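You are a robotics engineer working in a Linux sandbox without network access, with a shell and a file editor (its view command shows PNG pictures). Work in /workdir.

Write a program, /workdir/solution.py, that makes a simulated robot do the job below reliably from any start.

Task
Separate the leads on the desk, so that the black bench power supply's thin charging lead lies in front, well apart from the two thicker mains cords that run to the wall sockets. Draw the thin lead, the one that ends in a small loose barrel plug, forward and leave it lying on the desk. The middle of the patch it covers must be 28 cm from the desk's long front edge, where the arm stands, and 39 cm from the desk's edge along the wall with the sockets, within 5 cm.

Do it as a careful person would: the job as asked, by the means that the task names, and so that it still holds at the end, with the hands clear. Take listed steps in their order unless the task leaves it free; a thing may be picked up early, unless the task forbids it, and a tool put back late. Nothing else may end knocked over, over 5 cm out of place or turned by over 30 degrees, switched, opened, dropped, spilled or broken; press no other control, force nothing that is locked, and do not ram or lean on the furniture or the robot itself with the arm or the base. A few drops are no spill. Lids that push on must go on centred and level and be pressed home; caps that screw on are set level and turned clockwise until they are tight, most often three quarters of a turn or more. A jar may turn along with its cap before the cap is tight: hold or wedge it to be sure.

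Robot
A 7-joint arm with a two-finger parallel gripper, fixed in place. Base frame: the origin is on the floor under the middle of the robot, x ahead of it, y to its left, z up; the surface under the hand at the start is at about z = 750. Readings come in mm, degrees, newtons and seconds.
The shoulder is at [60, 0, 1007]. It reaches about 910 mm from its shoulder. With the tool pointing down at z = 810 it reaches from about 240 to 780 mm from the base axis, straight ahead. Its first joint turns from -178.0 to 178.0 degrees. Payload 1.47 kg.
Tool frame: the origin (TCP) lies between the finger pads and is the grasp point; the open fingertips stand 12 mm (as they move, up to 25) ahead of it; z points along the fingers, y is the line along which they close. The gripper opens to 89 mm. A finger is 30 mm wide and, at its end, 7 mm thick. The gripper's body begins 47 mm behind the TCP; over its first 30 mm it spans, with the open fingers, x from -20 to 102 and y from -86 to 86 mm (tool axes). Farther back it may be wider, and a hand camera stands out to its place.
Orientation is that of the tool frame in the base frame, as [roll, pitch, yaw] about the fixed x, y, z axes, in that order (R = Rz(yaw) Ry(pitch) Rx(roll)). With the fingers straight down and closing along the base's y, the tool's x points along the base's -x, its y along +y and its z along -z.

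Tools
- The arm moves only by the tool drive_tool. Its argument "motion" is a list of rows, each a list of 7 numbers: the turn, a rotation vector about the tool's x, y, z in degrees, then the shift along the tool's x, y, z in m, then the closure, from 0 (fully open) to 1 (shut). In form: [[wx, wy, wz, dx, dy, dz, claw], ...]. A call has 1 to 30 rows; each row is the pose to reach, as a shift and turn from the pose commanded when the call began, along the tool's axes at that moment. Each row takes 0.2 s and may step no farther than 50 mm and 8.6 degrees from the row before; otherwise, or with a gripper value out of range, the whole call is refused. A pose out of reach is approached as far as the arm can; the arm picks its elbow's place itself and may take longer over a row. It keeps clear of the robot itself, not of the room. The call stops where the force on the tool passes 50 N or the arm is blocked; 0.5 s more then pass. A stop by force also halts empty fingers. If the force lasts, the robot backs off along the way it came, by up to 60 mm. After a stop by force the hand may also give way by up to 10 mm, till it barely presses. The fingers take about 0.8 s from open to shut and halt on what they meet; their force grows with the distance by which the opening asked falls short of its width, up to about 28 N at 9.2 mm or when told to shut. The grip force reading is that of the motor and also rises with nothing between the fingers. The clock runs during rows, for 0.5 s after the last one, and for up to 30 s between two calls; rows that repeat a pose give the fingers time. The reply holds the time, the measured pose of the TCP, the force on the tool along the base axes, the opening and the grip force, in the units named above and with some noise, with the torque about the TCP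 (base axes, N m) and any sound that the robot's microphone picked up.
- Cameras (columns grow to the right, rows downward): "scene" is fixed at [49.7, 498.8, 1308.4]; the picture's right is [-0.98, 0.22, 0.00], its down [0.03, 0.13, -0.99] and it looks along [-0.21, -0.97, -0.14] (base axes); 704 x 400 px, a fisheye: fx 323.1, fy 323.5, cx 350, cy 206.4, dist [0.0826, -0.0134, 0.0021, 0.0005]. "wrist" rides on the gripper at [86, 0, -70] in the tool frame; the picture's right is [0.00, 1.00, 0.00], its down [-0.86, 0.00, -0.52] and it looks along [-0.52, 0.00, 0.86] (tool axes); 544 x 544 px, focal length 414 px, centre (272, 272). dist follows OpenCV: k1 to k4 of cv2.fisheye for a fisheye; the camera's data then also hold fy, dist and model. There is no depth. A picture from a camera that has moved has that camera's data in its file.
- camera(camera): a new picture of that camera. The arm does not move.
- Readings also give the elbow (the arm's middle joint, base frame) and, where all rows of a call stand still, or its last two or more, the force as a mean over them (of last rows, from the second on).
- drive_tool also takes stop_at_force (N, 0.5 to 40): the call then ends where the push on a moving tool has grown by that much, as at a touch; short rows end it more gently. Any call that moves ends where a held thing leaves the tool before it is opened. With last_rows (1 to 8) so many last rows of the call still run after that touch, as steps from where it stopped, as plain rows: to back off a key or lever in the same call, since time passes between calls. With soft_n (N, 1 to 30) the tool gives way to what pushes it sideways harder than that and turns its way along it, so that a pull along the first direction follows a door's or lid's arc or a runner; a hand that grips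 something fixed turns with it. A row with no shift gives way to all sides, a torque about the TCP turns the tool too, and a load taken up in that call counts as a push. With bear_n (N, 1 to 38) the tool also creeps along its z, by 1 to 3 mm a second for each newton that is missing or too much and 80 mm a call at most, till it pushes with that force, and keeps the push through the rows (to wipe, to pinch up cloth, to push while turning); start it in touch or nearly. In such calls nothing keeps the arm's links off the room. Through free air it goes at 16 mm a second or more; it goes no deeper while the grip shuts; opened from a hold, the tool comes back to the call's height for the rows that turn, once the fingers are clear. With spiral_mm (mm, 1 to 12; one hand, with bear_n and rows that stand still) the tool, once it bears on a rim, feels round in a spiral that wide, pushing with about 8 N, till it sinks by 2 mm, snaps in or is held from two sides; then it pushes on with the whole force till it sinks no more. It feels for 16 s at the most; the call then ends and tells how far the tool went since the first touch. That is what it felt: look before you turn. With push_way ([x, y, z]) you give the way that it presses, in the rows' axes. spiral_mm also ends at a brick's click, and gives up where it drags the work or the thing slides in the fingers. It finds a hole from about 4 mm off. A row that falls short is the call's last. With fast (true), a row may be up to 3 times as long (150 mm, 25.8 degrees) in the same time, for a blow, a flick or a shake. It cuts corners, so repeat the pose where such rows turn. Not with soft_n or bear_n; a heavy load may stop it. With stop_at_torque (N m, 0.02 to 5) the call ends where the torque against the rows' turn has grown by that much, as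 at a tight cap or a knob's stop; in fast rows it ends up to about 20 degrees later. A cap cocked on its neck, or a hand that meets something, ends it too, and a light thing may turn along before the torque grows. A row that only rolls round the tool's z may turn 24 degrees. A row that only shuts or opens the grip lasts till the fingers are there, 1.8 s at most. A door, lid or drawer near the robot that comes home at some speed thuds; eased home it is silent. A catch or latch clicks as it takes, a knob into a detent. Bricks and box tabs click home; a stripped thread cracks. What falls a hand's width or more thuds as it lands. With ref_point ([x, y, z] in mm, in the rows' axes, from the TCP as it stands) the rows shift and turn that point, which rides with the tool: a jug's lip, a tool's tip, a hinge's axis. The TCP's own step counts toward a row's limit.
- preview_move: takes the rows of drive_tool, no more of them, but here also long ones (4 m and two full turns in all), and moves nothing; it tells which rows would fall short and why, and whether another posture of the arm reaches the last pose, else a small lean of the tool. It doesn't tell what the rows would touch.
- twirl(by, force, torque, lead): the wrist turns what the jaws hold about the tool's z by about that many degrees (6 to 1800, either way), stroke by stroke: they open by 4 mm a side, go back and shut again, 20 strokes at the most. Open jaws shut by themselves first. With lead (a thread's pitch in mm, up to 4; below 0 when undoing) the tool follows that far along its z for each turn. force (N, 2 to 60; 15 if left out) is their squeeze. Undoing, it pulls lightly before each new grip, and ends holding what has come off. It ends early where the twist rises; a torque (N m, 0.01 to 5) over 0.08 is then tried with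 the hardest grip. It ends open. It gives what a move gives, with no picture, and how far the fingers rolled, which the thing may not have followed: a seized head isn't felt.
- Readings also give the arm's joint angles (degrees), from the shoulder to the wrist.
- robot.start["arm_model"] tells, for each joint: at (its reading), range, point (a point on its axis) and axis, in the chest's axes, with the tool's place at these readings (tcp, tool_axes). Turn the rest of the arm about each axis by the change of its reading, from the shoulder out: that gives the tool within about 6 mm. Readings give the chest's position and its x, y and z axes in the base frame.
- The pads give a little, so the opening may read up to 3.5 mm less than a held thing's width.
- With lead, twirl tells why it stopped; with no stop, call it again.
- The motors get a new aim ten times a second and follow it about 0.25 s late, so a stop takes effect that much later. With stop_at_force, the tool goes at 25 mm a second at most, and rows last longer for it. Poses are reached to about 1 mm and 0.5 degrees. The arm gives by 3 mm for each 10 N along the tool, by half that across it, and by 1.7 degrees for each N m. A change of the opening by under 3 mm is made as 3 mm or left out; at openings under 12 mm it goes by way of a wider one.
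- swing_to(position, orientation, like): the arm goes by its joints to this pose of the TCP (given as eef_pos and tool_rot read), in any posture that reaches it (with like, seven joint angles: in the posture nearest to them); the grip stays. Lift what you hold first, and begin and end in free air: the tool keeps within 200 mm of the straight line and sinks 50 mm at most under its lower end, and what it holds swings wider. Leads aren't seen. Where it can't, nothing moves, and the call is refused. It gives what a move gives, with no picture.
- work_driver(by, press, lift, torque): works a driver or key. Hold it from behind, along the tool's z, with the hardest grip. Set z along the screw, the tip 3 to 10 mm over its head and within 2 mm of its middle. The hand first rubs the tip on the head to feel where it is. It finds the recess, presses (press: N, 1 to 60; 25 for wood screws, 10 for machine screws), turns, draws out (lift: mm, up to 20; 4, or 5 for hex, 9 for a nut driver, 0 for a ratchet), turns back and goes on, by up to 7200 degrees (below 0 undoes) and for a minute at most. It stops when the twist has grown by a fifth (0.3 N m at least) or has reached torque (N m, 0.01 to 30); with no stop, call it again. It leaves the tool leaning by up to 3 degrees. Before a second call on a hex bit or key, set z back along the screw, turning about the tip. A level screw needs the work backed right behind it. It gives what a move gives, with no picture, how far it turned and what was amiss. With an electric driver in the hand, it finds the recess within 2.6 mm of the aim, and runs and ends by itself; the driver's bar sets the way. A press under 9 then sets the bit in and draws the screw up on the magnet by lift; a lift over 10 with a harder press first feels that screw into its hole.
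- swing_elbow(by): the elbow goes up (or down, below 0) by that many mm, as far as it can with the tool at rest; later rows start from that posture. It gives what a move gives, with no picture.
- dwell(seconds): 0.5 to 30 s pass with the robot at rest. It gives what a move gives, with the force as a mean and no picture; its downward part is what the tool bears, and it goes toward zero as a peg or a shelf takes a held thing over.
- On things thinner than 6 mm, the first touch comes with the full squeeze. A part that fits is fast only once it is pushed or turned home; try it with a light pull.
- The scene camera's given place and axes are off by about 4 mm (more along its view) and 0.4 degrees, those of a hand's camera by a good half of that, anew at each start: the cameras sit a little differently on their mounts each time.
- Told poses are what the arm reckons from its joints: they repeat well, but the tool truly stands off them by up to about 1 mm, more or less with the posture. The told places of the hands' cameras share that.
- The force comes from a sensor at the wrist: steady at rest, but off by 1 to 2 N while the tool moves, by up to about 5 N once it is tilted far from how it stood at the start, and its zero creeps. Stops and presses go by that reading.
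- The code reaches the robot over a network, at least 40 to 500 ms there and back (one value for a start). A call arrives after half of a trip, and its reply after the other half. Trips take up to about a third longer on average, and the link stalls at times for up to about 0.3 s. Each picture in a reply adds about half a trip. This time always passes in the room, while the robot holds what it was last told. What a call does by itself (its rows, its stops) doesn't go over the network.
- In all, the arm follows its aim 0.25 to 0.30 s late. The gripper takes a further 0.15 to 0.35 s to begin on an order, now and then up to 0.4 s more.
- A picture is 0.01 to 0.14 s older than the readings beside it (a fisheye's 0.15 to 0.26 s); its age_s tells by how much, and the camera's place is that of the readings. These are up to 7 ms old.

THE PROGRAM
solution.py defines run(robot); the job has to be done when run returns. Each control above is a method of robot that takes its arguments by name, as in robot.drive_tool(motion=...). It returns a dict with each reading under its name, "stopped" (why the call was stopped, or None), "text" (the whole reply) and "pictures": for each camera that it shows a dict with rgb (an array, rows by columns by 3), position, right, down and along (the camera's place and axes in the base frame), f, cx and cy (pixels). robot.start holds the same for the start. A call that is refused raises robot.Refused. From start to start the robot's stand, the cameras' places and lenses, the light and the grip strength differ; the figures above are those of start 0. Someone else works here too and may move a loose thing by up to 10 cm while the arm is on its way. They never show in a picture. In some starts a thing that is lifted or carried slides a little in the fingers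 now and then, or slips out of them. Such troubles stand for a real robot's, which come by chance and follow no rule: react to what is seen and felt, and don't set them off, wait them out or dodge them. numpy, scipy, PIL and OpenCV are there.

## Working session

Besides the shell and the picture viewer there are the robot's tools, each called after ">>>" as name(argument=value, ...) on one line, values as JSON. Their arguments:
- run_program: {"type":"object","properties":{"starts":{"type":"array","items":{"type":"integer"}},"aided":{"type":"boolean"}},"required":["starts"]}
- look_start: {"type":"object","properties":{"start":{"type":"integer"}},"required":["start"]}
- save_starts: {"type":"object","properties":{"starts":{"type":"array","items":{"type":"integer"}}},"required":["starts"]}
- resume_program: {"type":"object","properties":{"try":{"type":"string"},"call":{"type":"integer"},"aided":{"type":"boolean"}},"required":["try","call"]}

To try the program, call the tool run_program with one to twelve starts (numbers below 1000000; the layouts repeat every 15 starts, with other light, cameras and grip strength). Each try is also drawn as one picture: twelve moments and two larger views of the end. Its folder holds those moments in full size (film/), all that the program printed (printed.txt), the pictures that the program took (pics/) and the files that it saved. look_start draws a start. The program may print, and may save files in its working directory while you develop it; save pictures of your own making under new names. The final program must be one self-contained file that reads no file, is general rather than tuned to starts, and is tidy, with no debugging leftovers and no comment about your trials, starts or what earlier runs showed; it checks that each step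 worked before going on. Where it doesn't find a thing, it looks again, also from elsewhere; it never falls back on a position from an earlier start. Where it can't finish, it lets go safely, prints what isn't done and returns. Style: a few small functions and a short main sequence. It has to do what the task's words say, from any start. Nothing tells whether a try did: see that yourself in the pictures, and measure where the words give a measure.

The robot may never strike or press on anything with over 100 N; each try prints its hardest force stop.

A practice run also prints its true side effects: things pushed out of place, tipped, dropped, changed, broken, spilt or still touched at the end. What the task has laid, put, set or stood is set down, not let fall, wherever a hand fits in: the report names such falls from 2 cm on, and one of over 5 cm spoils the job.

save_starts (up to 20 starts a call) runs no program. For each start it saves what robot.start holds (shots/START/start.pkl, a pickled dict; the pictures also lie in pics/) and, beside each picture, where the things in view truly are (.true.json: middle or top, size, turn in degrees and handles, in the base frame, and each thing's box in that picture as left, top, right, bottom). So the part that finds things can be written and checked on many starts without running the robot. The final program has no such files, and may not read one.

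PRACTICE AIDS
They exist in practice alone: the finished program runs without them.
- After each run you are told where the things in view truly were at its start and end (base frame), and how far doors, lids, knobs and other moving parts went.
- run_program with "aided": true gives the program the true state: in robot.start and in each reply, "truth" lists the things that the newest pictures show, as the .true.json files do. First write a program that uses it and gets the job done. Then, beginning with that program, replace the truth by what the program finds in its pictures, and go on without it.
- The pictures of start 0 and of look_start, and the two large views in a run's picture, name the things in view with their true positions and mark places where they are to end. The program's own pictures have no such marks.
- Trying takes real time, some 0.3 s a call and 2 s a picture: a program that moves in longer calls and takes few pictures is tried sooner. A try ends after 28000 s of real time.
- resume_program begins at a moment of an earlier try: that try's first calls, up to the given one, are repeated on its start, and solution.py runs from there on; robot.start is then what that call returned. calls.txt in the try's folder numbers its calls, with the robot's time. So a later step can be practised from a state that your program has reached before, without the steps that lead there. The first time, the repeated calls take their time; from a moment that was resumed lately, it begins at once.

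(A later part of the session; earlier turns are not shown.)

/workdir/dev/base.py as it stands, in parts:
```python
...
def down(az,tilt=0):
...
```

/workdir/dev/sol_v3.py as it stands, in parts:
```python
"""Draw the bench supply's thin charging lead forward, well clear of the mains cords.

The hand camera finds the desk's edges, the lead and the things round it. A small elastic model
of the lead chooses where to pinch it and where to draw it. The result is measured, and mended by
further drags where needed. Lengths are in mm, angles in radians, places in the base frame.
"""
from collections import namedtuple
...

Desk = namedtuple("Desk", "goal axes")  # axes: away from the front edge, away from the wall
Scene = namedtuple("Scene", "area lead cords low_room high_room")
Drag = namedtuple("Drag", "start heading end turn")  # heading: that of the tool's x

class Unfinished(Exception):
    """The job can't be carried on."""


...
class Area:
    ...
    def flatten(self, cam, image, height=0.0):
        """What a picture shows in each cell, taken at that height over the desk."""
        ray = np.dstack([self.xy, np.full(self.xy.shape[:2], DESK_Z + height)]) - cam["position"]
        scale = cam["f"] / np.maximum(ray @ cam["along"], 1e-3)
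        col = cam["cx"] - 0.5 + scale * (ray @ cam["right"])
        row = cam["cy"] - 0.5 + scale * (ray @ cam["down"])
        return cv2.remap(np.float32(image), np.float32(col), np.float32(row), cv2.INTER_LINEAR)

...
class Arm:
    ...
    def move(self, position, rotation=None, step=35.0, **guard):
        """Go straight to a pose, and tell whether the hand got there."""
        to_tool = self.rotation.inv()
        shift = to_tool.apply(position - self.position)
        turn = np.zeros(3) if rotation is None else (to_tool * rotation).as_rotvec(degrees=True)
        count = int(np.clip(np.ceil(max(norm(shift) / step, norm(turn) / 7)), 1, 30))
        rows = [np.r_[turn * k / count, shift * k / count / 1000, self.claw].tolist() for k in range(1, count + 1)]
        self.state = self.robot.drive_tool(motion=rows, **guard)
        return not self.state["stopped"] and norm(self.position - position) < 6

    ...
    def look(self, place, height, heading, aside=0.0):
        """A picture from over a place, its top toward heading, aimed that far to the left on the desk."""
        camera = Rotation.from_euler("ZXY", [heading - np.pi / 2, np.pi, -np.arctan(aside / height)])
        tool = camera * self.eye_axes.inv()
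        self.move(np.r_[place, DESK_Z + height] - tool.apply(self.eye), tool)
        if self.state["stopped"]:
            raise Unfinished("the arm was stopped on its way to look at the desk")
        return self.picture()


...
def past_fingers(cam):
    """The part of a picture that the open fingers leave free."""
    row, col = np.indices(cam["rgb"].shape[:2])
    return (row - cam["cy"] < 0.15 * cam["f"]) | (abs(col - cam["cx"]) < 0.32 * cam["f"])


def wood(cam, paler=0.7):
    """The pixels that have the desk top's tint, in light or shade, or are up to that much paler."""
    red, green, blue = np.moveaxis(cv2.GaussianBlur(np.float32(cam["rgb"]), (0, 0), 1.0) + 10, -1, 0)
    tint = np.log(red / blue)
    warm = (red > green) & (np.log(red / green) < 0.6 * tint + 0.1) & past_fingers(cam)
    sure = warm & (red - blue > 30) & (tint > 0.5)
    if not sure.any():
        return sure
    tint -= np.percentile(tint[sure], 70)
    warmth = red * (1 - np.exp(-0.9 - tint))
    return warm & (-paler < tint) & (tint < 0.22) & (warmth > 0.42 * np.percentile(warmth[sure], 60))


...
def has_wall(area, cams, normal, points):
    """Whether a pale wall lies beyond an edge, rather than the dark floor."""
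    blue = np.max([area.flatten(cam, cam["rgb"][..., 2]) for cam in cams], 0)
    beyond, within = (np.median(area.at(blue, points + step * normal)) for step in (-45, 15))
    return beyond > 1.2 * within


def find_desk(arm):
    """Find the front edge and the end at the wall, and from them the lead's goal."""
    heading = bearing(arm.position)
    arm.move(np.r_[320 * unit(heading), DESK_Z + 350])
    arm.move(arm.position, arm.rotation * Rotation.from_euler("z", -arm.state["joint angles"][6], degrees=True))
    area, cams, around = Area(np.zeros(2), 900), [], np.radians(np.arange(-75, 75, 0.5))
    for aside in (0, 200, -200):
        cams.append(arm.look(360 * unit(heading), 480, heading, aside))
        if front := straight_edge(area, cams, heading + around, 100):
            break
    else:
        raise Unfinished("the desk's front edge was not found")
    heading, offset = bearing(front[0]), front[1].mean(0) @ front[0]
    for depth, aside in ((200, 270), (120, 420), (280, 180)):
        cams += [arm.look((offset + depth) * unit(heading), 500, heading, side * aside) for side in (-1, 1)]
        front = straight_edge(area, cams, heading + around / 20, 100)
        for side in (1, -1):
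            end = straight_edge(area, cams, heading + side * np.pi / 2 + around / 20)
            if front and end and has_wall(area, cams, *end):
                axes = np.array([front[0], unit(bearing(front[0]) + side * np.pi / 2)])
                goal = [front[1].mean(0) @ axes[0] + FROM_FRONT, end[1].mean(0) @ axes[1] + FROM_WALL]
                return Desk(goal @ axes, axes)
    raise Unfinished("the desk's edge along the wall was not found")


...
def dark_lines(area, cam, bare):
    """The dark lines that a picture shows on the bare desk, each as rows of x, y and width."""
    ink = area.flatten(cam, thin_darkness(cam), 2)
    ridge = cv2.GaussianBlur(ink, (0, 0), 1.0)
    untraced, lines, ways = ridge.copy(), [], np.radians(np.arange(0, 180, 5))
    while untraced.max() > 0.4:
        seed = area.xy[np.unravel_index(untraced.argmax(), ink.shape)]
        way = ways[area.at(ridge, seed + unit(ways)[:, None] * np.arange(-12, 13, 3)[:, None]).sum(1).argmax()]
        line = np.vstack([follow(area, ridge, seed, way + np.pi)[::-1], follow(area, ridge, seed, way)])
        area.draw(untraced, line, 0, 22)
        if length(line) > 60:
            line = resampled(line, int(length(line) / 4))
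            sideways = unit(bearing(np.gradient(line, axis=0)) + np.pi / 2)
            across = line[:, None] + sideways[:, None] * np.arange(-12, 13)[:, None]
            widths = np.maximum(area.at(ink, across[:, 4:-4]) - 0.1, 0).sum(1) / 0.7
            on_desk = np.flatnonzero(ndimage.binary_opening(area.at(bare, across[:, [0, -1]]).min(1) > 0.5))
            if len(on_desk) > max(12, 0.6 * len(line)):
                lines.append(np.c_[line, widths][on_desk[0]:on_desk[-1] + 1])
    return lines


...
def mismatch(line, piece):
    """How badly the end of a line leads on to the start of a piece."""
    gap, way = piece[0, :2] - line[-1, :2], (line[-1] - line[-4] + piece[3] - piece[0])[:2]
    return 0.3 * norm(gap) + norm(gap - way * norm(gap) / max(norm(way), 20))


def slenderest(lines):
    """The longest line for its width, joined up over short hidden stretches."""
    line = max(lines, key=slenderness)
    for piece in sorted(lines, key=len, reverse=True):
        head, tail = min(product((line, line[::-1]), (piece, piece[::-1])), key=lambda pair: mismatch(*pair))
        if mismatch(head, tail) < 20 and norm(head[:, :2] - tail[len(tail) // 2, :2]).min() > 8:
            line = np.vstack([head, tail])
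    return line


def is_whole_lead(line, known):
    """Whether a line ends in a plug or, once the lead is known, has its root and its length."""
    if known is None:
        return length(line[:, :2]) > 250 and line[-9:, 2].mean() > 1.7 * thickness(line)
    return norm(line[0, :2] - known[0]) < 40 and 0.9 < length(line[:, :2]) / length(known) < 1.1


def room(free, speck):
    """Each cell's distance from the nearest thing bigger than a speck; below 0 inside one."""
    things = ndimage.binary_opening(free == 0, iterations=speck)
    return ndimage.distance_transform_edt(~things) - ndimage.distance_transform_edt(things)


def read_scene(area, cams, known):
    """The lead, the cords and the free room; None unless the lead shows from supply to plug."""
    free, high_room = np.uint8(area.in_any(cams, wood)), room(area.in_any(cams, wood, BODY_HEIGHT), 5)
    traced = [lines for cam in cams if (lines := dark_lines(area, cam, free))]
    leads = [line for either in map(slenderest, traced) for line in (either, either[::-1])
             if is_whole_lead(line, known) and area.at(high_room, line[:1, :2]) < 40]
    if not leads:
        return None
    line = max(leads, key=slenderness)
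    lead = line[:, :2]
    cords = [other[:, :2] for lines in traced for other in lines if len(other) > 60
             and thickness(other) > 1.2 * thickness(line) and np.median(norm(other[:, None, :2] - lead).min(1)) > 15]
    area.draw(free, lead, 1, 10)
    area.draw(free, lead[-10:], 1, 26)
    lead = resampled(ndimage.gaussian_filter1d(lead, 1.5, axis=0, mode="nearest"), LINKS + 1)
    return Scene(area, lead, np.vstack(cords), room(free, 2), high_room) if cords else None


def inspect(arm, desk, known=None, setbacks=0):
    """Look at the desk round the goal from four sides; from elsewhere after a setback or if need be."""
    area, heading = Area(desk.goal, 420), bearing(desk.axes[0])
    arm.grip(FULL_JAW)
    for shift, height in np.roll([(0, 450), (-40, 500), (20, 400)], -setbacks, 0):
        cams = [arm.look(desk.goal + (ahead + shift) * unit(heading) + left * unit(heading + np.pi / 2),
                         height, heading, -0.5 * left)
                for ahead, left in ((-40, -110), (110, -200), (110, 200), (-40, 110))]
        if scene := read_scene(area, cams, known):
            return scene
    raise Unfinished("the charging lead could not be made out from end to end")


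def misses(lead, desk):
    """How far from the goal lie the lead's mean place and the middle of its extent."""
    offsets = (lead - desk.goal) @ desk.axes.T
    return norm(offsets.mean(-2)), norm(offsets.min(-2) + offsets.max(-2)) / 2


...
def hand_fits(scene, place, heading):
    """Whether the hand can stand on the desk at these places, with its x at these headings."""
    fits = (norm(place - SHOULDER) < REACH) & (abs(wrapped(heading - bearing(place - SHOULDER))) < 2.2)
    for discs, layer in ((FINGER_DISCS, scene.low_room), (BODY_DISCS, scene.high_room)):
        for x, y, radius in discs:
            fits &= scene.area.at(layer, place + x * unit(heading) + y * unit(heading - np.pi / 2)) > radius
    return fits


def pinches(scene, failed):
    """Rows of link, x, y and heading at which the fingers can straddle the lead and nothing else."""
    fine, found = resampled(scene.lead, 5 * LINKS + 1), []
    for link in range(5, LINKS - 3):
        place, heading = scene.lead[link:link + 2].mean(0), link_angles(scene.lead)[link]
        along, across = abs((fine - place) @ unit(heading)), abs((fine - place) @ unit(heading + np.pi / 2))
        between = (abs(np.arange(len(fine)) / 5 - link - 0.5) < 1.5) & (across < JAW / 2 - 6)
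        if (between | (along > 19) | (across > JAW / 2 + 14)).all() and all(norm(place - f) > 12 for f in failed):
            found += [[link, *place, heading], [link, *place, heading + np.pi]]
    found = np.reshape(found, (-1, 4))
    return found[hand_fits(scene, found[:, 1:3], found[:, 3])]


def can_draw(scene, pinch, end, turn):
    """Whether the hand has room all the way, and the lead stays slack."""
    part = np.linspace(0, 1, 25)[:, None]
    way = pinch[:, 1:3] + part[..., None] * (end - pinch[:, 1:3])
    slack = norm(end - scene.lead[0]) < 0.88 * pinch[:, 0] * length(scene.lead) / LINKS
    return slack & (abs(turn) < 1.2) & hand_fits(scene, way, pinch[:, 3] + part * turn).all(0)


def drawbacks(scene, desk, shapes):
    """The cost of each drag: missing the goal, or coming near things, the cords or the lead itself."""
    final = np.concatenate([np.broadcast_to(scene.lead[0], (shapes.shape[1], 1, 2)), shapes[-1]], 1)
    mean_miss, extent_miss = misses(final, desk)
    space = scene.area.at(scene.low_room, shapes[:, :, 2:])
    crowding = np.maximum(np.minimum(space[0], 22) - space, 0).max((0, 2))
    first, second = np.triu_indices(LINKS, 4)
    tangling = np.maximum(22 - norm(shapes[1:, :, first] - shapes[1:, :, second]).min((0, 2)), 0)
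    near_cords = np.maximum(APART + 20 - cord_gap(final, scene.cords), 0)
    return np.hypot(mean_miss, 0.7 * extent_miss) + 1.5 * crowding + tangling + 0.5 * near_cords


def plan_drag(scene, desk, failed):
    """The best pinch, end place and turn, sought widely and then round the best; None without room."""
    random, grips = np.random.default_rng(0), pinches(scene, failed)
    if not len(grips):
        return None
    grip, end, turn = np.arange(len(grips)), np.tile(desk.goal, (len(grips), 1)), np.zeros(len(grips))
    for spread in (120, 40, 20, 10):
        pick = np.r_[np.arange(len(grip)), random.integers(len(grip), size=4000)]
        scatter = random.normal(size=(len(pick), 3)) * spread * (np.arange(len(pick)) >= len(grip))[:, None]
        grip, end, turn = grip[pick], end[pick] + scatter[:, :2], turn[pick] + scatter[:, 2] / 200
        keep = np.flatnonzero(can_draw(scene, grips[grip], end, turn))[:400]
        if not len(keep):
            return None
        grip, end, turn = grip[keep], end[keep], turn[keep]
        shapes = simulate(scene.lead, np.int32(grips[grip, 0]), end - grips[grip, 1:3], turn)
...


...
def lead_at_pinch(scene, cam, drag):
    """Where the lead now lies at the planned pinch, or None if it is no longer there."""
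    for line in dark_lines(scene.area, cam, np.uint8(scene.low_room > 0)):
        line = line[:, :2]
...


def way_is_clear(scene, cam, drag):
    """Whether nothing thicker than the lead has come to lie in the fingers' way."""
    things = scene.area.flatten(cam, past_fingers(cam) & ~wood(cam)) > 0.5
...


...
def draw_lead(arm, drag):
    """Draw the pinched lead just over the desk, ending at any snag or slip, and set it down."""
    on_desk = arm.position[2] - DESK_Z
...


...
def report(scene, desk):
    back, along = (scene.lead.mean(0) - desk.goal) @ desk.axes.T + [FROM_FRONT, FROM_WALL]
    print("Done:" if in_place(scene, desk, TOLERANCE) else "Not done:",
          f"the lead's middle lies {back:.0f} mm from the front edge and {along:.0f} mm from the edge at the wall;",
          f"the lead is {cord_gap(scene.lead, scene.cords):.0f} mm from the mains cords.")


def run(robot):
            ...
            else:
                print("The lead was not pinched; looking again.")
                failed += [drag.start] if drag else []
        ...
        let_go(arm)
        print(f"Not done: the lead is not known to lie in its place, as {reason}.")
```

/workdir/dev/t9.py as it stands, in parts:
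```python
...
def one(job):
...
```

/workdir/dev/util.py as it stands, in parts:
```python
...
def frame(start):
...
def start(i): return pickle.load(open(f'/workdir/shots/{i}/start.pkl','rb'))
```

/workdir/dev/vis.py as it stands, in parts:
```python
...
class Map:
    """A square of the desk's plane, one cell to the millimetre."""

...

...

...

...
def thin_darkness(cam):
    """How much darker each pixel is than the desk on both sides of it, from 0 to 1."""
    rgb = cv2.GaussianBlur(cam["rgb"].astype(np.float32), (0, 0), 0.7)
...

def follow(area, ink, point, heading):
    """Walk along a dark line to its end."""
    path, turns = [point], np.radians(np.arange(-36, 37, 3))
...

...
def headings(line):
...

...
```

View /workdir/pics/sheet.png

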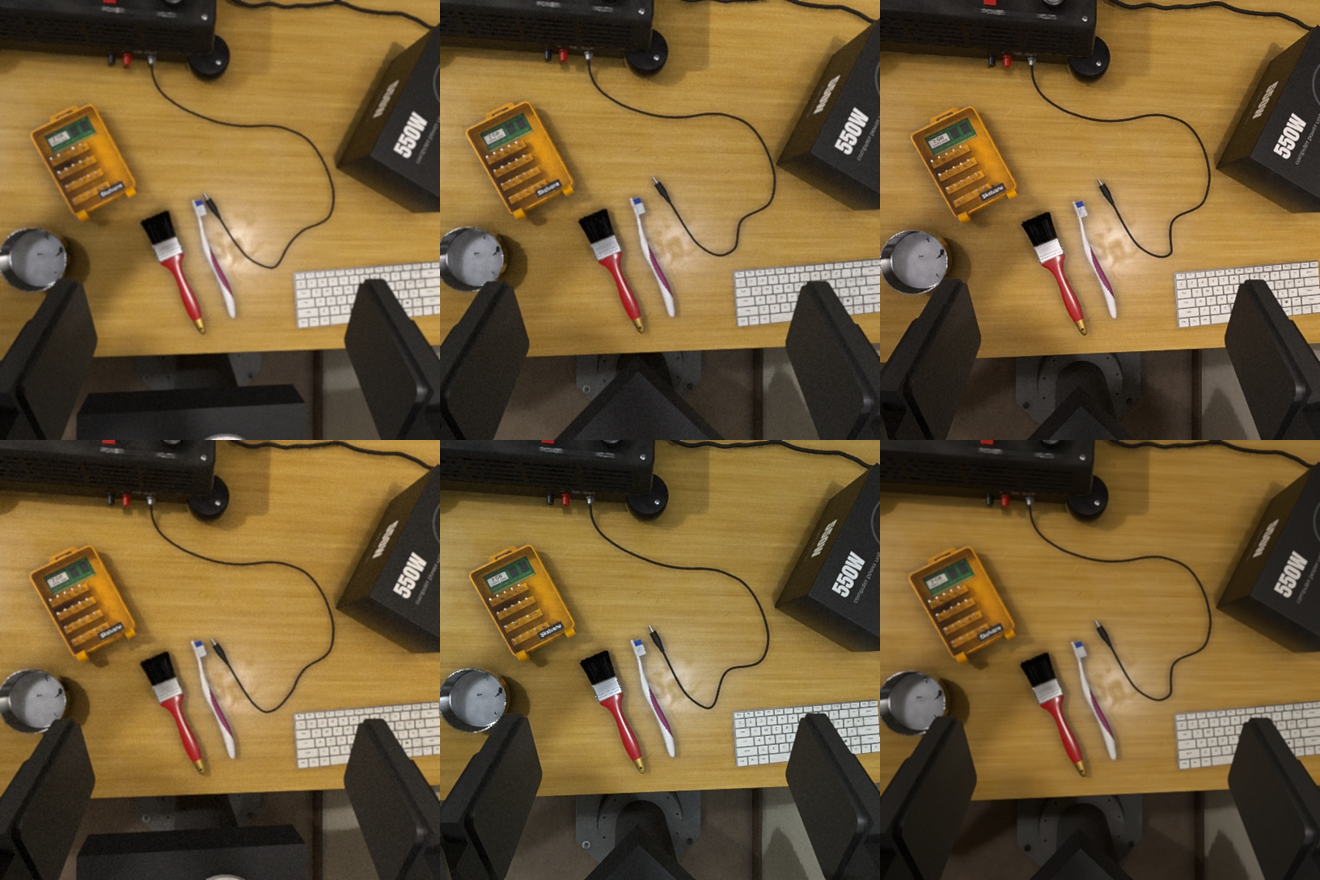

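```bash
cd /workdir/dev && python3 -c "
import util,numpy as np
s=util.start(0); print(list(s.keys())); print(s['arm_model'] if len(str(s['arm_model']))<1500 else str(s['arm_model'])[:1500])
print({tuple(np.round(util.start(i)['chest position'])) for i in range(35)}, {round(util.start(i)['width']) for i in range(35)})
print(sorted((round(util.start(i)['eef_pos'][2]),round(np.hypot(*util.start(i)['eef_pos'][:2]))) for i in range(35))[::4])
"
```

```text
['stopped', 'text', 'clock', 'eef_pos', 'tool_rot', 'force', 'wrist_torque', 'width', 'grip_force', 'joint angles', 'elbow', 'chest position', 'chest axes', 'pictures', 'arm_model']
{'at': [21.1, 2.4, 9.2, 114.44, -0.42, 63.17, -149.36], 'range': [[-175.0, 175.0], [-116.0, 118.0], [-175.0, 175.0], [-3.0, 181.0], [-175.0, 175.0], [-95.0, 178.0], [-175.0, 175.0]], 'point': [[60.0, 0.0, 0.0], [60.0, 0.0, 0.0], [71.4, 4.4, 292.7], [116.7, 30.9, 290.6], [410.6, 203.2, 205.3], [410.6, 203.2, 205.3], [476.1, 241.8, 108.3]], 'axis': [[0.0, 0.0, 1.0], [-0.36, 0.933, 0.0], [0.039, 0.0151, 0.9991], [-0.5044, 0.8634, 0.0067], [0.7692, 0.4529, -0.4509], [-0.5073, 0.8618, 0.0002], [0.0003, 0.0004, -1.0]], 'slides': [False, False, False, False, False, False, False], 'tcp': [476.1, 241.9, -41.5], 'tool_axes': [[-1.0, 0.0027, -0.0003], [0.0027, 1.0, 0.0004], [0.0003, 0.0004, -1.0]]}
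{(np.float64(0.0), np.float64(0.0), np.float64(1007.0))} {89}
[(957, 404), (965, 467), (970, 534), (978, 534), (998, 370), (1012, 361), (1020, 463), (1038, 415), (1044, 525)]
```

```bash
cd /workdir && cat > solution.py <<'E'
"""Draw the bench supply's thin charging lead forward, well clear of the mains cords.

The hand camera finds the desk's edges, the lead and the things round it. A small elastic model
of the lead chooses where to pinch it and where to draw it. The result is measured, and mended by
further drags where needed. Lengths are in mm, angles in radians, places in the base frame.
"""
from collections import namedtuple
from itertools import product

import cv2
import numpy as np
from scipy import ndimage
from scipy.spatial.transform import Rotation

DESK_Z = 750.0
FROM_FRONT, FROM_WALL = 280.0, 390.0  # where the lead's middle is to lie
TOLERANCE, AIM = 50.0, 35.0           # the miss allowed, and the miss that is left unmended
APART = 75.0                          # least distance from the mains cords
CLEARANCE = 22.0                      # wished between the lead and other things, or itself
MAX_DRAGS = 8

SHOULDER = np.array([60.0, 0.0])
REACH, MAX_ROLL = 700.0, 2.2          # with the fingers down: from the shoulder, and either way
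TIP, HOVER = 25.0, 150.0              # fingertips ahead of the TCP; TCP over the desk on the way
JAW, FULL_JAW = 28.0, 89.0            # opening round the lead, and the widest
BODY_HEIGHT = 70.0                    # lower things pass under the hand's body and camera
FINGER_DISCS = [(0, 16, 26), (0, -16, 26)]                           # outlines: tool x, y, radius
BODY_DISCS = [(0, 34, 26), (0, -34, 26), (15, 0, 36), (75, 0, 40)]

LINKS = 34                            # of the lead's model
STIFFNESS = 1e6                       # bending stiffness over friction per length, mm^3

Desk = namedtuple("Desk", "goal axes")  # axes: away from the front edge, away from the wall
Scene = namedtuple("Scene", "area lead cords low_room high_room")
Drag = namedtuple("Drag", "start heading end turn")  # heading: that of the tool's x


class Unfinished(Exception):
    """The job can't be carried on."""


# Geometry

def unit(angle):
    return np.stack([np.cos(angle), np.sin(angle)], -1)


def bearing(vector):
    return np.arctan2(vector[..., 1], vector[..., 0])


def norm(vector):
    return np.linalg.norm(vector, axis=-1)


def length(line):
    return norm(np.diff(line[:, :2], axis=0)).sum()


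def link_angles(line):
    return np.unwrap(bearing(np.diff(line, axis=0)))


def resampled(line, count):
    along = np.r_[0, np.cumsum(norm(np.diff(line, axis=0)))]
    return np.stack([np.interp(np.linspace(0, along[-1], count), along, c) for c in line.T], -1)


class Area:
    """A square of the desk's plane, one cell to the millimetre."""

    def __init__(self, centre, half):
        self.origin = centre - half
        self.xy = self.origin + np.moveaxis(np.mgrid[:2 * half, :2 * half], 0, -1)

    def flatten(self, cam, image, height=0.0):
        """What a picture shows in each cell, taken at that height over the desk."""
        ray = np.dstack([self.xy, np.full(self.xy.shape[:2], DESK_Z + height)]) - cam["position"]
        scale = cam["f"] / np.maximum(ray @ cam["along"], 1e-3)
        col = cam["cx"] - 0.5 + scale * (ray @ cam["right"])
        row = cam["cy"] - 0.5 + scale * (ray @ cam["down"])
        return cv2.remap(np.float32(image), np.float32(col), np.float32(row), cv2.INTER_LINEAR)

    def in_any(self, cams, mask_of, height=0.0):
        return np.any([self.flatten(cam, mask_of(cam), height) > 0.5 for cam in cams], 0)

    def at(self, layer, points):
        return ndimage.map_coordinates(layer, np.moveaxis(points - self.origin, -1, 0), np.float32, order=1)

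    def draw(self, layer, line, value, width):
        cv2.polylines(layer, [np.int32(np.round(line - self.origin)[:, ::-1])], False, value, width)


# The arm

class Arm:
    """The robot's controls, in the base frame."""

    def __init__(self, robot):
        self.robot, self.state, self.claw = robot, robot.start, 0.0
        cam, to_tool = robot.start["pictures"]["wrist"], self.rotation.inv()
        self.eye = to_tool.apply(cam["position"] - self.position)
        self.eye_axes = to_tool * Rotation.from_matrix(np.c_[cam["right"], cam["down"], cam["along"]])

    @property
    def position(self):
        return np.array(self.state["eef_pos"], float)

    @property
    def rotation(self):
        return Rotation.from_euler("xyz", self.state["tool_rot"], degrees=True)

    def move(self, position, rotation=None, step=35.0, **guard):
        """Go straight to a pose, and tell whether the hand got there."""
        to_tool = self.rotation.inv()
        shift = to_tool.apply(position - self.position)
        turn = np.zeros(3) if rotation is None else (to_tool * rotation).as_rotvec(degrees=True)
        count = int(np.clip(np.ceil(max(norm(shift) / step, norm(turn) / 7)), 1, 30))
        rows = [np.r_[turn * part, shift * part / 1000, self.claw].tolist() for part in np.arange(1, count + 1) / count]
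        self.state = self.robot.drive_tool(motion=rows, **guard)
        return not self.state["stopped"] and norm(self.position - position) < 6

    def travel(self, position, rotation=None):
        """A move through free air: it may fall short, but must not meet anything."""
        if not self.move(position, rotation) and self.state["stopped"]:
            raise Unfinished(f"the arm was stopped over the desk ({self.state['stopped']})")

    def to_height(self, height, **manner):
        return self.move(np.r_[self.position[:2], DESK_Z + height], **manner)

    def grip(self, opening):
        self.claw = 1 - opening / FULL_JAW
        self.state = self.robot.drive_tool(motion=[[0, 0, 0, 0, 0, 0, self.claw]])

    def picture(self):
        return self.robot.camera(camera="wrist")["pictures"]["wrist"]

    def look(self, place, height, heading, aside):
        """A picture from over a place, its top toward heading, aimed that far to the left on the desk."""
        camera = Rotation.from_euler("ZXY", [heading - np.pi / 2, np.pi, -np.arctan(aside / height)])
        tool = camera * self.eye_axes.inv()
        self.travel(np.r_[place, DESK_Z + height] - tool.apply(self.eye), tool)
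        return self.picture()


def fingers_down(heading):
    return Rotation.from_euler("ZX", [heading, np.pi])


def get_ready(arm):
    """Draw the hand up and in, and bring its wrist to the middle of its range."""
    arm.travel(np.r_[320 * unit(bearing(arm.position)), DESK_Z + 350])
    unwind = Rotation.from_euler("z", -arm.state["joint angles"][6], degrees=True)
    arm.travel(arm.position, arm.rotation * unwind)


# Seeing the desk

def past_fingers(cam):
    """The part of a picture that the open fingers leave free."""
    row, col = np.indices(cam["rgb"].shape[:2])
    return (row - cam["cy"] < 0.15 * cam["f"]) | (abs(col - cam["cx"]) < 0.32 * cam["f"])


def wood(cam, paler=0.7):
    """The pixels that have the desk top's tint, in light or shade, or are up to that much paler."""
    red, green, blue = np.moveaxis(cv2.GaussianBlur(np.float32(cam["rgb"]), (0, 0), 1.0) + 10, -1, 0)
    tint = np.log(red / blue)
    warm = (red > green) & (np.log(red / green) < 0.6 * tint + 0.1) & past_fingers(cam)
    sure = warm & (red - blue > 30) & (tint > 0.5)
    if not sure.any():
        return sure
    tint -= np.percentile(tint[sure], 70)
    warmth = red * (1 - np.exp(-0.9 - tint))  # red less blue, freed of the camera's colour cast
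    return warm & (-paler < tint) & (tint < 0.22) & (warmth > 0.42 * np.percentile(warmth[sure], 60))


def straight_edge(area, cams, heading, spread, least_offset=-np.inf):
    """The desk's longest outer edge that faces inward near this heading: its normal and points, or None."""
    top = ndimage.binary_opening(area.in_any(cams, lambda cam: wood(cam, 0.35)), iterations=3)
    rim = area.xy[top & ~ndimage.binary_erosion(top | ~area.in_any(cams, past_fingers))]
    body, best, points = area.xy[::8, ::8][top[::8, ::8]], None, []
    if not len(body):
        return None
    for normal in unit(heading + np.linspace(-spread, spread, 300)):
        depth, outermost = rim @ normal, np.percentile(body @ normal, 2)
        counts, cuts = np.histogram(depth[depth > least_offset], outermost + np.arange(-150, 10, 2))
        near = rim[abs(depth - cuts[counts.argmax()] - 1) < 2.5]
        if counts.any() and len(near) > len(points):
            best, points = normal, near
    if len(points) < 120:
        return None
    across = np.linalg.eigh(np.cov(points.T))[1][:, 0]
    return across * np.sign(across @ best), points


def has_wall(area, cams, normal, points):
    """Whether a pale wall lies beyond an edge, rather than the dark floor."""
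    blue = np.max([area.flatten(cam, cam["rgb"][..., 2]) for cam in cams], 0)
    beyond, within = (np.median(area.at(blue, points + step * normal)) for step in (-45, 15))
    return beyond > 1.2 * within


def find_front(arm, area):
    """The heading across the desk, the front edge's distance from the base, and the pictures taken."""
    heading, cams = bearing(arm.position), []
    for aside in (0, 200, -200):
        cams.append(arm.look(360 * unit(heading), 480, heading, aside))
        if front := straight_edge(area, cams, heading, 1.3, 100):
            return bearing(front[0]), front[1].mean(0) @ front[0], cams
    raise Unfinished("the desk's front edge was not found")


def find_desk(arm):
    """Find the front edge and the end at the wall, and from them the lead's goal."""
    area = Area(np.zeros(2), 900)
    heading, offset, cams = find_front(arm, area)
    for depth, aside in ((200, 270), (120, 420), (280, 180)):
        cams += [arm.look((offset + depth) * unit(heading), 500, heading, side * aside) for side in (-1, 1)]
        front = straight_edge(area, cams, heading, 0.065, 100)
        for side in (1, -1):
            end = straight_edge(area, cams, heading + side * np.pi / 2, 0.065)
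            if front and end and has_wall(area, cams, *end):
                axes = np.array([front[0], unit(bearing(front[0]) + side * np.pi / 2)])
                goal = [front[1].mean(0) @ axes[0] + FROM_FRONT, end[1].mean(0) @ axes[1] + FROM_WALL]
                return Desk(goal @ axes, axes)
    raise Unfinished("the desk's edge along the wall was not found")


# Seeing the leads

def thin_darkness(cam):
    """How much darker each pixel is than the desk on both sides of it, from 0 to 1."""
    red = cv2.GaussianBlur(np.float32(cam["rgb"][..., 0]), (0, 0), 0.7)
    size = int(22 * cam["f"] / (cam["position"][2] - DESK_Z)) | 1
    ground = cv2.morphologyEx(red, cv2.MORPH_CLOSE, cv2.getStructuringElement(cv2.MORPH_ELLIPSE, (size, size)))
    return (1 - red / (ground + 1)) * (ground > 0.35 * np.percentile(red, 75)) * past_fingers(cam)


def follow(area, ink, point, heading):
    """Walk along a dark line to its end."""
    path, turns = [point], np.radians(np.arange(-36, 37, 3))
    while len(path) < 300:
        ahead = path[-1] + unit(heading + turns)[:, None] * np.arange(2, 11, 2)[:, None]
        score = area.at(ink, ahead).mean(1) - 0.1 * turns ** 2
        if score.max() < 0.26:
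            break
        heading += turns[score.argmax()]
        path.append(path[-1] + 4 * unit(heading))
    return np.array(path)


def ridges(area, ink):
    """Every long dark line, with a point each 4 mm."""
    ink, ways = cv2.GaussianBlur(ink, (0, 0), 1.0), np.radians(np.arange(0, 180, 5))
    untraced = ink.copy()
    while untraced.max() > 0.4:
        seed = area.xy[np.unravel_index(untraced.argmax(), ink.shape)]
        way = ways[area.at(ink, seed + unit(ways)[:, None] * np.arange(-12, 13, 3)[:, None]).sum(1).argmax()]
        line = np.vstack([follow(area, ink, seed, way + np.pi)[::-1], follow(area, ink, seed, way)])
        area.draw(untraced, line, 0, 22)
        if length(line) > 60:
            yield resampled(line, int(length(line) / 4))


def dark_lines(area, cam, bare):
    """The dark lines that a picture shows on the bare desk, each as rows of x, y and width."""
    ink, lines = area.flatten(cam, thin_darkness(cam), 2), []
    for line in ridges(area, ink):
        sideways = unit(bearing(np.gradient(line, axis=0)) + np.pi / 2)
        across = line[:, None] + sideways[:, None] * np.arange(-12, 13)[:, None]
        widths = np.maximum(area.at(ink, across[:, 4:-4]) - 0.1, 0).sum(1) / 0.7
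        on_desk = np.flatnonzero(ndimage.binary_opening(area.at(bare, across[:, [0, -1]]).min(1) > 0.5))
        if len(on_desk) > max(12, 0.6 * len(line)):
            lines.append(np.c_[line, widths][on_desk[0]:on_desk[-1] + 1])
    return lines


def thickness(line):
    return np.median(line[:, 2])


def slenderness(line):
    return len(line) / thickness(line)


def mismatch(line, piece):
    """How badly the end of a line leads on to the start of a piece."""
    gap, way = piece[0, :2] - line[-1, :2], (line[-1] - line[-4] + piece[3] - piece[0])[:2]
    return 0.3 * norm(gap) + norm(gap - way * norm(gap) / max(norm(way), 20))


def slenderest(lines):
    """The longest line for its width, joined up over short hidden stretches."""
    line = max(lines, key=slenderness)
    for piece in sorted(lines, key=len, reverse=True):
        head, tail = min(product((line, line[::-1]), (piece, piece[::-1])), key=lambda pair: mismatch(*pair))
        if mismatch(head, tail) < 20 and norm(head[:, :2] - tail[len(tail) // 2, :2]).min() > 8:
            line = np.vstack([head, tail])
    return line


def is_whole_lead(line, known):
    """Whether a line ends in a plug or, once the lead is known, has its root and its length."""
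    if known is None:
        return length(line) > 250 and line[-9:, 2].mean() > 1.7 * thickness(line)
    return norm(line[0, :2] - known[0]) < 40 and 0.9 < length(line) / length(known) < 1.1


def is_cord(line, lead):
    """Whether a line is long, thicker than the lead and no part of it."""
    off_lead = np.median(norm(line[:, None, :2] - lead[:, :2]).min(1)) > 15
    return off_lead and length(line) > 240 and thickness(line) > 1.2 * thickness(lead)


def room(free, speck):
    """Each cell's distance from the nearest thing bigger than a speck; below 0 inside one."""
    things = ndimage.binary_opening(free == 0, iterations=speck)
    return ndimage.distance_transform_edt(~things) - ndimage.distance_transform_edt(things)


def read_scene(area, cams, known):
    """The lead, the cords and the free room; None unless the lead shows from supply to plug."""
    free, high_room = np.uint8(area.in_any(cams, wood)), room(area.in_any(cams, wood, BODY_HEIGHT), 5)
    traced = [lines for cam in cams if (lines := dark_lines(area, cam, free))]
    leads = [line for either in map(slenderest, traced) for line in (either, either[::-1])
             if is_whole_lead(line, known) and area.at(high_room, line[:1, :2]) < 40]
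    if not leads:
        return None
    lead = max(leads, key=slenderness)
    cords = [line[:, :2] for lines in traced for line in lines if is_cord(line, lead)]
    area.draw(free, lead[:, :2], 1, 10)  # the lead and its plug are not in their own way
    area.draw(free, lead[-10:, :2], 1, 26)
    chain = resampled(ndimage.gaussian_filter1d(lead[:, :2], 1.5, axis=0, mode="nearest"), LINKS + 1)
    return Scene(area, chain, np.vstack(cords), room(free, 2), high_room) if cords else None


def inspect(arm, desk, known=None, setbacks=0):
    """Look at the desk round the goal from four sides; from elsewhere after a setback or if need be."""
    area, heading = Area(desk.goal, 420), bearing(desk.axes[0])
    arm.grip(FULL_JAW)
    for shift, height in np.roll([(0, 450), (-40, 500), (20, 400)], -setbacks, 0):
        cams = [arm.look(desk.goal + (ahead + shift) * unit(heading) + left * unit(heading + np.pi / 2),
                         height, heading, -0.5 * left)
                for ahead, left in ((-40, -110), (110, -200), (110, 200), (-40, 110))]
        if scene := read_scene(area, cams, known):
            return scene
    raise Unfinished("the charging lead could not be made out from end to end")


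def misses(lead, desk):
    """How far from the goal lie the lead's mean place and the middle of its extent."""
    offsets = (lead - desk.goal) @ desk.axes.T
    return norm(offsets.mean(-2)), norm(offsets.min(-2) + offsets.max(-2)) / 2


def cord_gap(lead, cords):
    return norm(lead[..., None, :] - cords[::4]).min((-1, -2))


def in_place(scene, desk, within):
    return max(misses(scene.lead, desk)) < within and cord_gap(scene.lead, scene.cords) > APART


# Planning a drag: the lead is a springy chain, fixed at the supply and rubbing on the desk

def nodes(lead, angles):
    return lead[0] + length(lead) / LINKS * np.cumsum(unit(angles), 1)


def onward(values):
    """For each link, the sum over it and all links beyond."""
    return np.cumsum(values[:, ::-1], 1)[:, ::-1]


def settle(lead, angles, aim, held):
    """The links' angles once held nodes are at their aim, and the others have slid from theirs."""
    size, index = length(lead) / LINKS, np.arange(LINKS)
    bend = np.eye(LINKS) - np.eye(LINKS, k=-1)
    spring = STIFFNESS / size * bend.T @ bend
    rub = size * np.where(index < LINKS - 2, 1, 4)  # the plug is heavier
    for least_slip in (5.0, 0.5, 0.5, 0.5):
        slip = nodes(lead, angles) - aim
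        weight = np.where(held, 2000.0, rub / np.maximum(norm(slip), least_slip))
        torque = size * (unit(angles + np.pi / 2) * onward(weight[..., None] * slip)).sum(-1)
        torque += (angles - link_angles(lead)) @ spring
        lean = np.cos(angles[:, None] - angles[..., None]) * onward(weight)[:, np.maximum.outer(index, index)]
        change = np.linalg.solve(size ** 2 * lean + spring, torque[..., None])[..., 0]
        angles = angles - change / np.maximum(1, abs(change).max(1, keepdims=True) / 0.4)
    return angles


def simulate(lead, link, shift, turn, steps=8):
    """The lead's shapes, step by step, for many drags: a link is pinched, moved, turned and let go."""
    pinched = (np.arange(LINKS) == link[:, None]) | (np.arange(LINKS) == link[:, None] - 1)
    angles = np.tile(link_angles(lead), (len(link), 1))
    shapes = [nodes(lead, angles)]
    pinch = shapes[0][pinched].reshape(-1, 2, 2).mean(1, keepdims=True)
    lever = shapes[0] - pinch
    for part in np.arange(1, steps + 3) / steps:
        held = pinched & (part <= 1)
        carried = pinch + part * shift[:, None] + norm(lever)[..., None] * unit(bearing(lever) + part * turn[:, None])
        angles = settle(lead, angles, np.where(held[..., None], carried, shapes[-1]), held)
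        shapes.append(nodes(lead, angles))
    return np.array(shapes)


def hand_fits(scene, place, heading):
    """Whether the hand can stand on the desk at these places, with its x at these headings."""
    fits = (norm(place - SHOULDER) < REACH) & (np.cos(heading - bearing(place - SHOULDER)) > np.cos(MAX_ROLL))
    for discs, layer in ((FINGER_DISCS, scene.low_room), (BODY_DISCS, scene.high_room)):
        for x, y, radius in discs:
            fits &= scene.area.at(layer, place + x * unit(heading) + y * unit(heading - np.pi / 2)) > radius
    return fits


def pinches(scene, failed):
    """Rows of link, x, y and heading at which the fingers can straddle the lead and nothing else."""
    fine, found = resampled(scene.lead, 5 * LINKS + 1), []
    for link in range(5, LINKS - 3):
        place, heading = scene.lead[link:link + 2].mean(0), link_angles(scene.lead)[link]
        along, across = abs((fine - place) @ unit(heading)), abs((fine - place) @ unit(heading + np.pi / 2))
        between = (abs(np.arange(len(fine)) / 5 - link - 0.5) < 1.5) & (across < JAW / 2 - 6)
        if (between | (along > 19) | (across > JAW / 2 + 14)).all() and all(norm(place - f) > 12 for f in failed):
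            found += [[link, *place, heading], [link, *place, heading + np.pi]]
    found = np.reshape(found, (-1, 4))
    return found[hand_fits(scene, found[:, 1:3], found[:, 3])]


def can_draw(scene, pinch, end, turn):
    """Whether the hand has room all the way, and the lead stays slack."""
    part = np.linspace(0, 1, 25)[:, None]
    way = pinch[:, 1:3] + part[..., None] * (end - pinch[:, 1:3])
    slack = norm(end - scene.lead[0]) < 0.88 * pinch[:, 0] * length(scene.lead) / LINKS
    return slack & (abs(turn) < 1.2) & hand_fits(scene, way, pinch[:, 3] + part * turn).all(0)


def drawbacks(scene, desk, shapes):
    """The cost of each drag: missing the goal, or coming near things, the cords or the lead itself."""
    final = np.insert(shapes[-1], 0, scene.lead[0], axis=1)
    mean_miss, extent_miss = misses(final, desk)
    space = scene.area.at(scene.low_room, shapes[:, :, 2:])
    crowding = np.maximum(np.minimum(space[0], CLEARANCE) - space, 0).max((0, 2))
    first, second = np.triu_indices(LINKS, 4)
    tangling = np.maximum(CLEARANCE - norm(shapes[1:, :, first] - shapes[1:, :, second]).min((0, 2)), 0)
    near_cords = np.maximum(APART + CLEARANCE - cord_gap(final, scene.cords), 0)
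    return np.hypot(mean_miss, 0.7 * extent_miss) + 1.5 * crowding + tangling + 0.5 * near_cords


def plan_drag(scene, desk, failed):
    """The best pinch, end place and turn, sought widely and then round the best; None without room."""
    random, grips = np.random.default_rng(0), pinches(scene, failed)
    if not len(grips):
        return None
    end, turn = np.tile(desk.goal, (len(grips), 1)), np.zeros(len(grips))
    for spread in (120, 40, 20, 10):
        pick = np.r_[np.arange(len(grips)), random.integers(len(grips), size=4000)]
        scatter = random.normal(size=(len(pick), 3)) * spread * (np.arange(len(pick)) >= len(grips))[:, None]
        grips, end, turn = grips[pick], end[pick] + scatter[:, :2], turn[pick] + scatter[:, 2] / 200
        keep = np.flatnonzero(can_draw(scene, grips, end, turn))[:400]
        if not len(keep):
            return None
        shapes = simulate(scene.lead, grips[keep, 0], end[keep] - grips[keep, 1:3], turn[keep])
        best = keep[np.argsort(drawbacks(scene, desk, shapes) + 6 * abs(turn[keep]))[:spread // 4]]
        grips, end, turn = grips[best], end[best], turn[best]
    return Drag(grips[0, 1:3], grips[0, 3], end[0], turn[0])


# Handling the lead

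def lead_at_pinch(scene, cam, drag):
    """Where the lead now lies at the planned pinch, or None if it is no longer there."""
    for line in dark_lines(scene.area, cam, np.uint8(scene.low_room > 0)):
        nearest = np.clip(norm(line[:, :2] - drag.start).argmin(), 2, len(line) - 3)
        place, way = line[nearest, :2], bearing(line[nearest + 2] - line[nearest - 2])
        if norm(place - drag.start) < 10 and abs(np.sin(way - drag.heading)) < 0.35:
            return place
    return None


def way_is_clear(scene, cam, drag):
    """Whether nothing thicker than the lead has come to lie in the fingers' way."""
    things = scene.area.flatten(cam, past_fingers(cam) & ~wood(cam)) > 0.5
    return scene.area.at(room(~things, 6), np.linspace(drag.start, drag.end)).min() > 10


def pinch_lead(arm, scene, drag, looked_again):
    """Look once more, set the fingertips on the desk astride the lead, and tell whether they hold it.

    Glare can pass for a thing in the way, so a second look from four sides has the last word.
    """
    hand = fingers_down(drag.heading)
    arm.travel(np.r_[drag.start, DESK_Z + HOVER], hand)
    cam = arm.picture()
    place = lead_at_pinch(scene, cam, drag)
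    if place is None or not (looked_again or way_is_clear(scene, cam, drag)):
        return False
    arm.grip(JAW)
    if not arm.move(np.r_[place, DESK_Z + TIP + 8], hand, stop_at_force=4):
        return False
    arm.move(np.r_[place, DESK_Z + TIP - 6], hand, step=2, stop_at_force=3)
    arm.grip(0)
    return holds_lead(arm)


def holds_lead(arm):
    return 1.5 < arm.state["width"] < 8


def draw_lead(arm, drag):
    """Draw the pinched lead just over the desk, ending at any snag or slip, and set it down."""
    on_desk = arm.position[2] - DESK_Z
    end, hand = np.r_[drag.end, DESK_Z + on_desk + 5], fingers_down(drag.heading + drag.turn)
    lifted = arm.to_height(on_desk + 5, step=3) and holds_lead(arm)
    if not (lifted and arm.move(end, hand, step=8, stop_at_force=6) and holds_lead(arm)):
        print("The lead slipped or the drag was stopped; looking again.")
    arm.to_height(on_desk + 1, step=2, stop_at_force=3)


def let_go(arm):
    """Open the fingers a little, lift them straight off the desk, and tell whether they are clear."""
    if arm.position[2] < DESK_Z + HOVER - 10:
        arm.grip(JAW)
        arm.to_height(HOVER, step=15)
    return arm.position[2] > DESK_Z + HOVER - 20


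def drag_once(arm, scene, desk, failed):
    """Plan and make one drag; a place at which the pinch comes to nothing is added to failed."""
    drag = plan_drag(scene, desk, failed)
    if drag is None:
        print("No room was found to draw the lead; looking again.")
    elif pinch_lead(arm, scene, drag, looked_again=bool(failed)):
        draw_lead(arm, drag)
    else:
        print("The lead was not pinched; looking again.")
        failed.append(drag.start)
    if not let_go(arm):
        raise Unfinished("the hand could not be lifted off the desk")


def report(scene, desk):
    back, along = (scene.lead.mean(0) - desk.goal) @ desk.axes.T + [FROM_FRONT, FROM_WALL]
    print("Done:" if in_place(scene, desk, TOLERANCE) else "Not done:",
          f"the lead's middle lies {back:.0f} mm from the front edge and {along:.0f} mm from the edge at the wall;",
          f"the lead is {cord_gap(scene.lead, scene.cords):.0f} mm from the mains cords.")


def run(robot):
    arm, failed = Arm(robot), []
    try:
        get_ready(arm)
        desk = find_desk(arm)
        scene = first = inspect(arm, desk)
        for setbacks in range(MAX_DRAGS):
            if in_place(scene, desk, AIM):
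                break
            drag_once(arm, scene, desk, failed)
            scene = inspect(arm, desk, first.lead, setbacks)
        report(scene, desk)
    except (Unfinished, robot.Refused) as reason:
        let_go(arm)
        print(f"Not done: the lead is not known to lie in its place, as {reason}.")
E
cp solution.py dev/sol_v4.py; awk 'length>120' solution.py; python3 -m pyflakes solution.py 2>&1 | head; cd dev; PLAN=1 python3 t9.py same '009*' '010*'
```

```text
python3.13: No module named pyflakes
start1 same: goal 2 len 676 links 6 k25 t-34 miss 2 pinch 3 clear True end [ 4. 18.] gap 151
start3 same: goal 8 len 672 links 18 k23 t45 miss 4 pinch 2 clear True end [ 6. 15.] gap 160
start4 same: goal 2 len 676 links 6 k25 t-34 miss 1 pinch 2 clear True end [ 5. 17.] gap 152
start5 same: goal 3 len 692 links 11 k27 t-48 miss 4 pinch 3 clear True end [ 4. 19.] gap 155
start10 same: goal 2 len 688 links 6 k25 t-33 miss 3 pinch 2 clear True end [ 5. 18.] gap 150
start11 same: goal 3 len 668 links 12 k25 t-36 miss 3 pinch 5 clear True end [ 9. 25.] gap 153
start12 same: goal 1 len 695 links 6 k27 t-62 miss 7 pinch 3 clear True end [ 5. 19.] gap 156
start13 same: goal 3 len 664 links 11 k24 t21 miss 6 pinch 3 clear True end [ 9. 20.] gap 155
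start14 same: goal 5 len 668 links 11 k25 t-39 miss 1 pinch 4 clear True end [ 9. 19.] gap 149
start6 same: goal 7 len 660 links 20 k24 t17 miss 4 pinch 6 clear True end [ 8. 21.] gap 153
start7 same: goal 4 len 688 links 6 k25 t-36 miss 6 pinch 3 clear True end [ 4. 19.] gap 148
start8 same: goal 1 len 672 links 11 k25 t-40 miss 2 pinch 4 clear True end [ 4. 19.] gap 153
start9 same: goal 4 len 676 links 18 k25 t-34 miss 3 pinch 3 clear True end [ 7. 25.] gap 156
0 bad of 13
```

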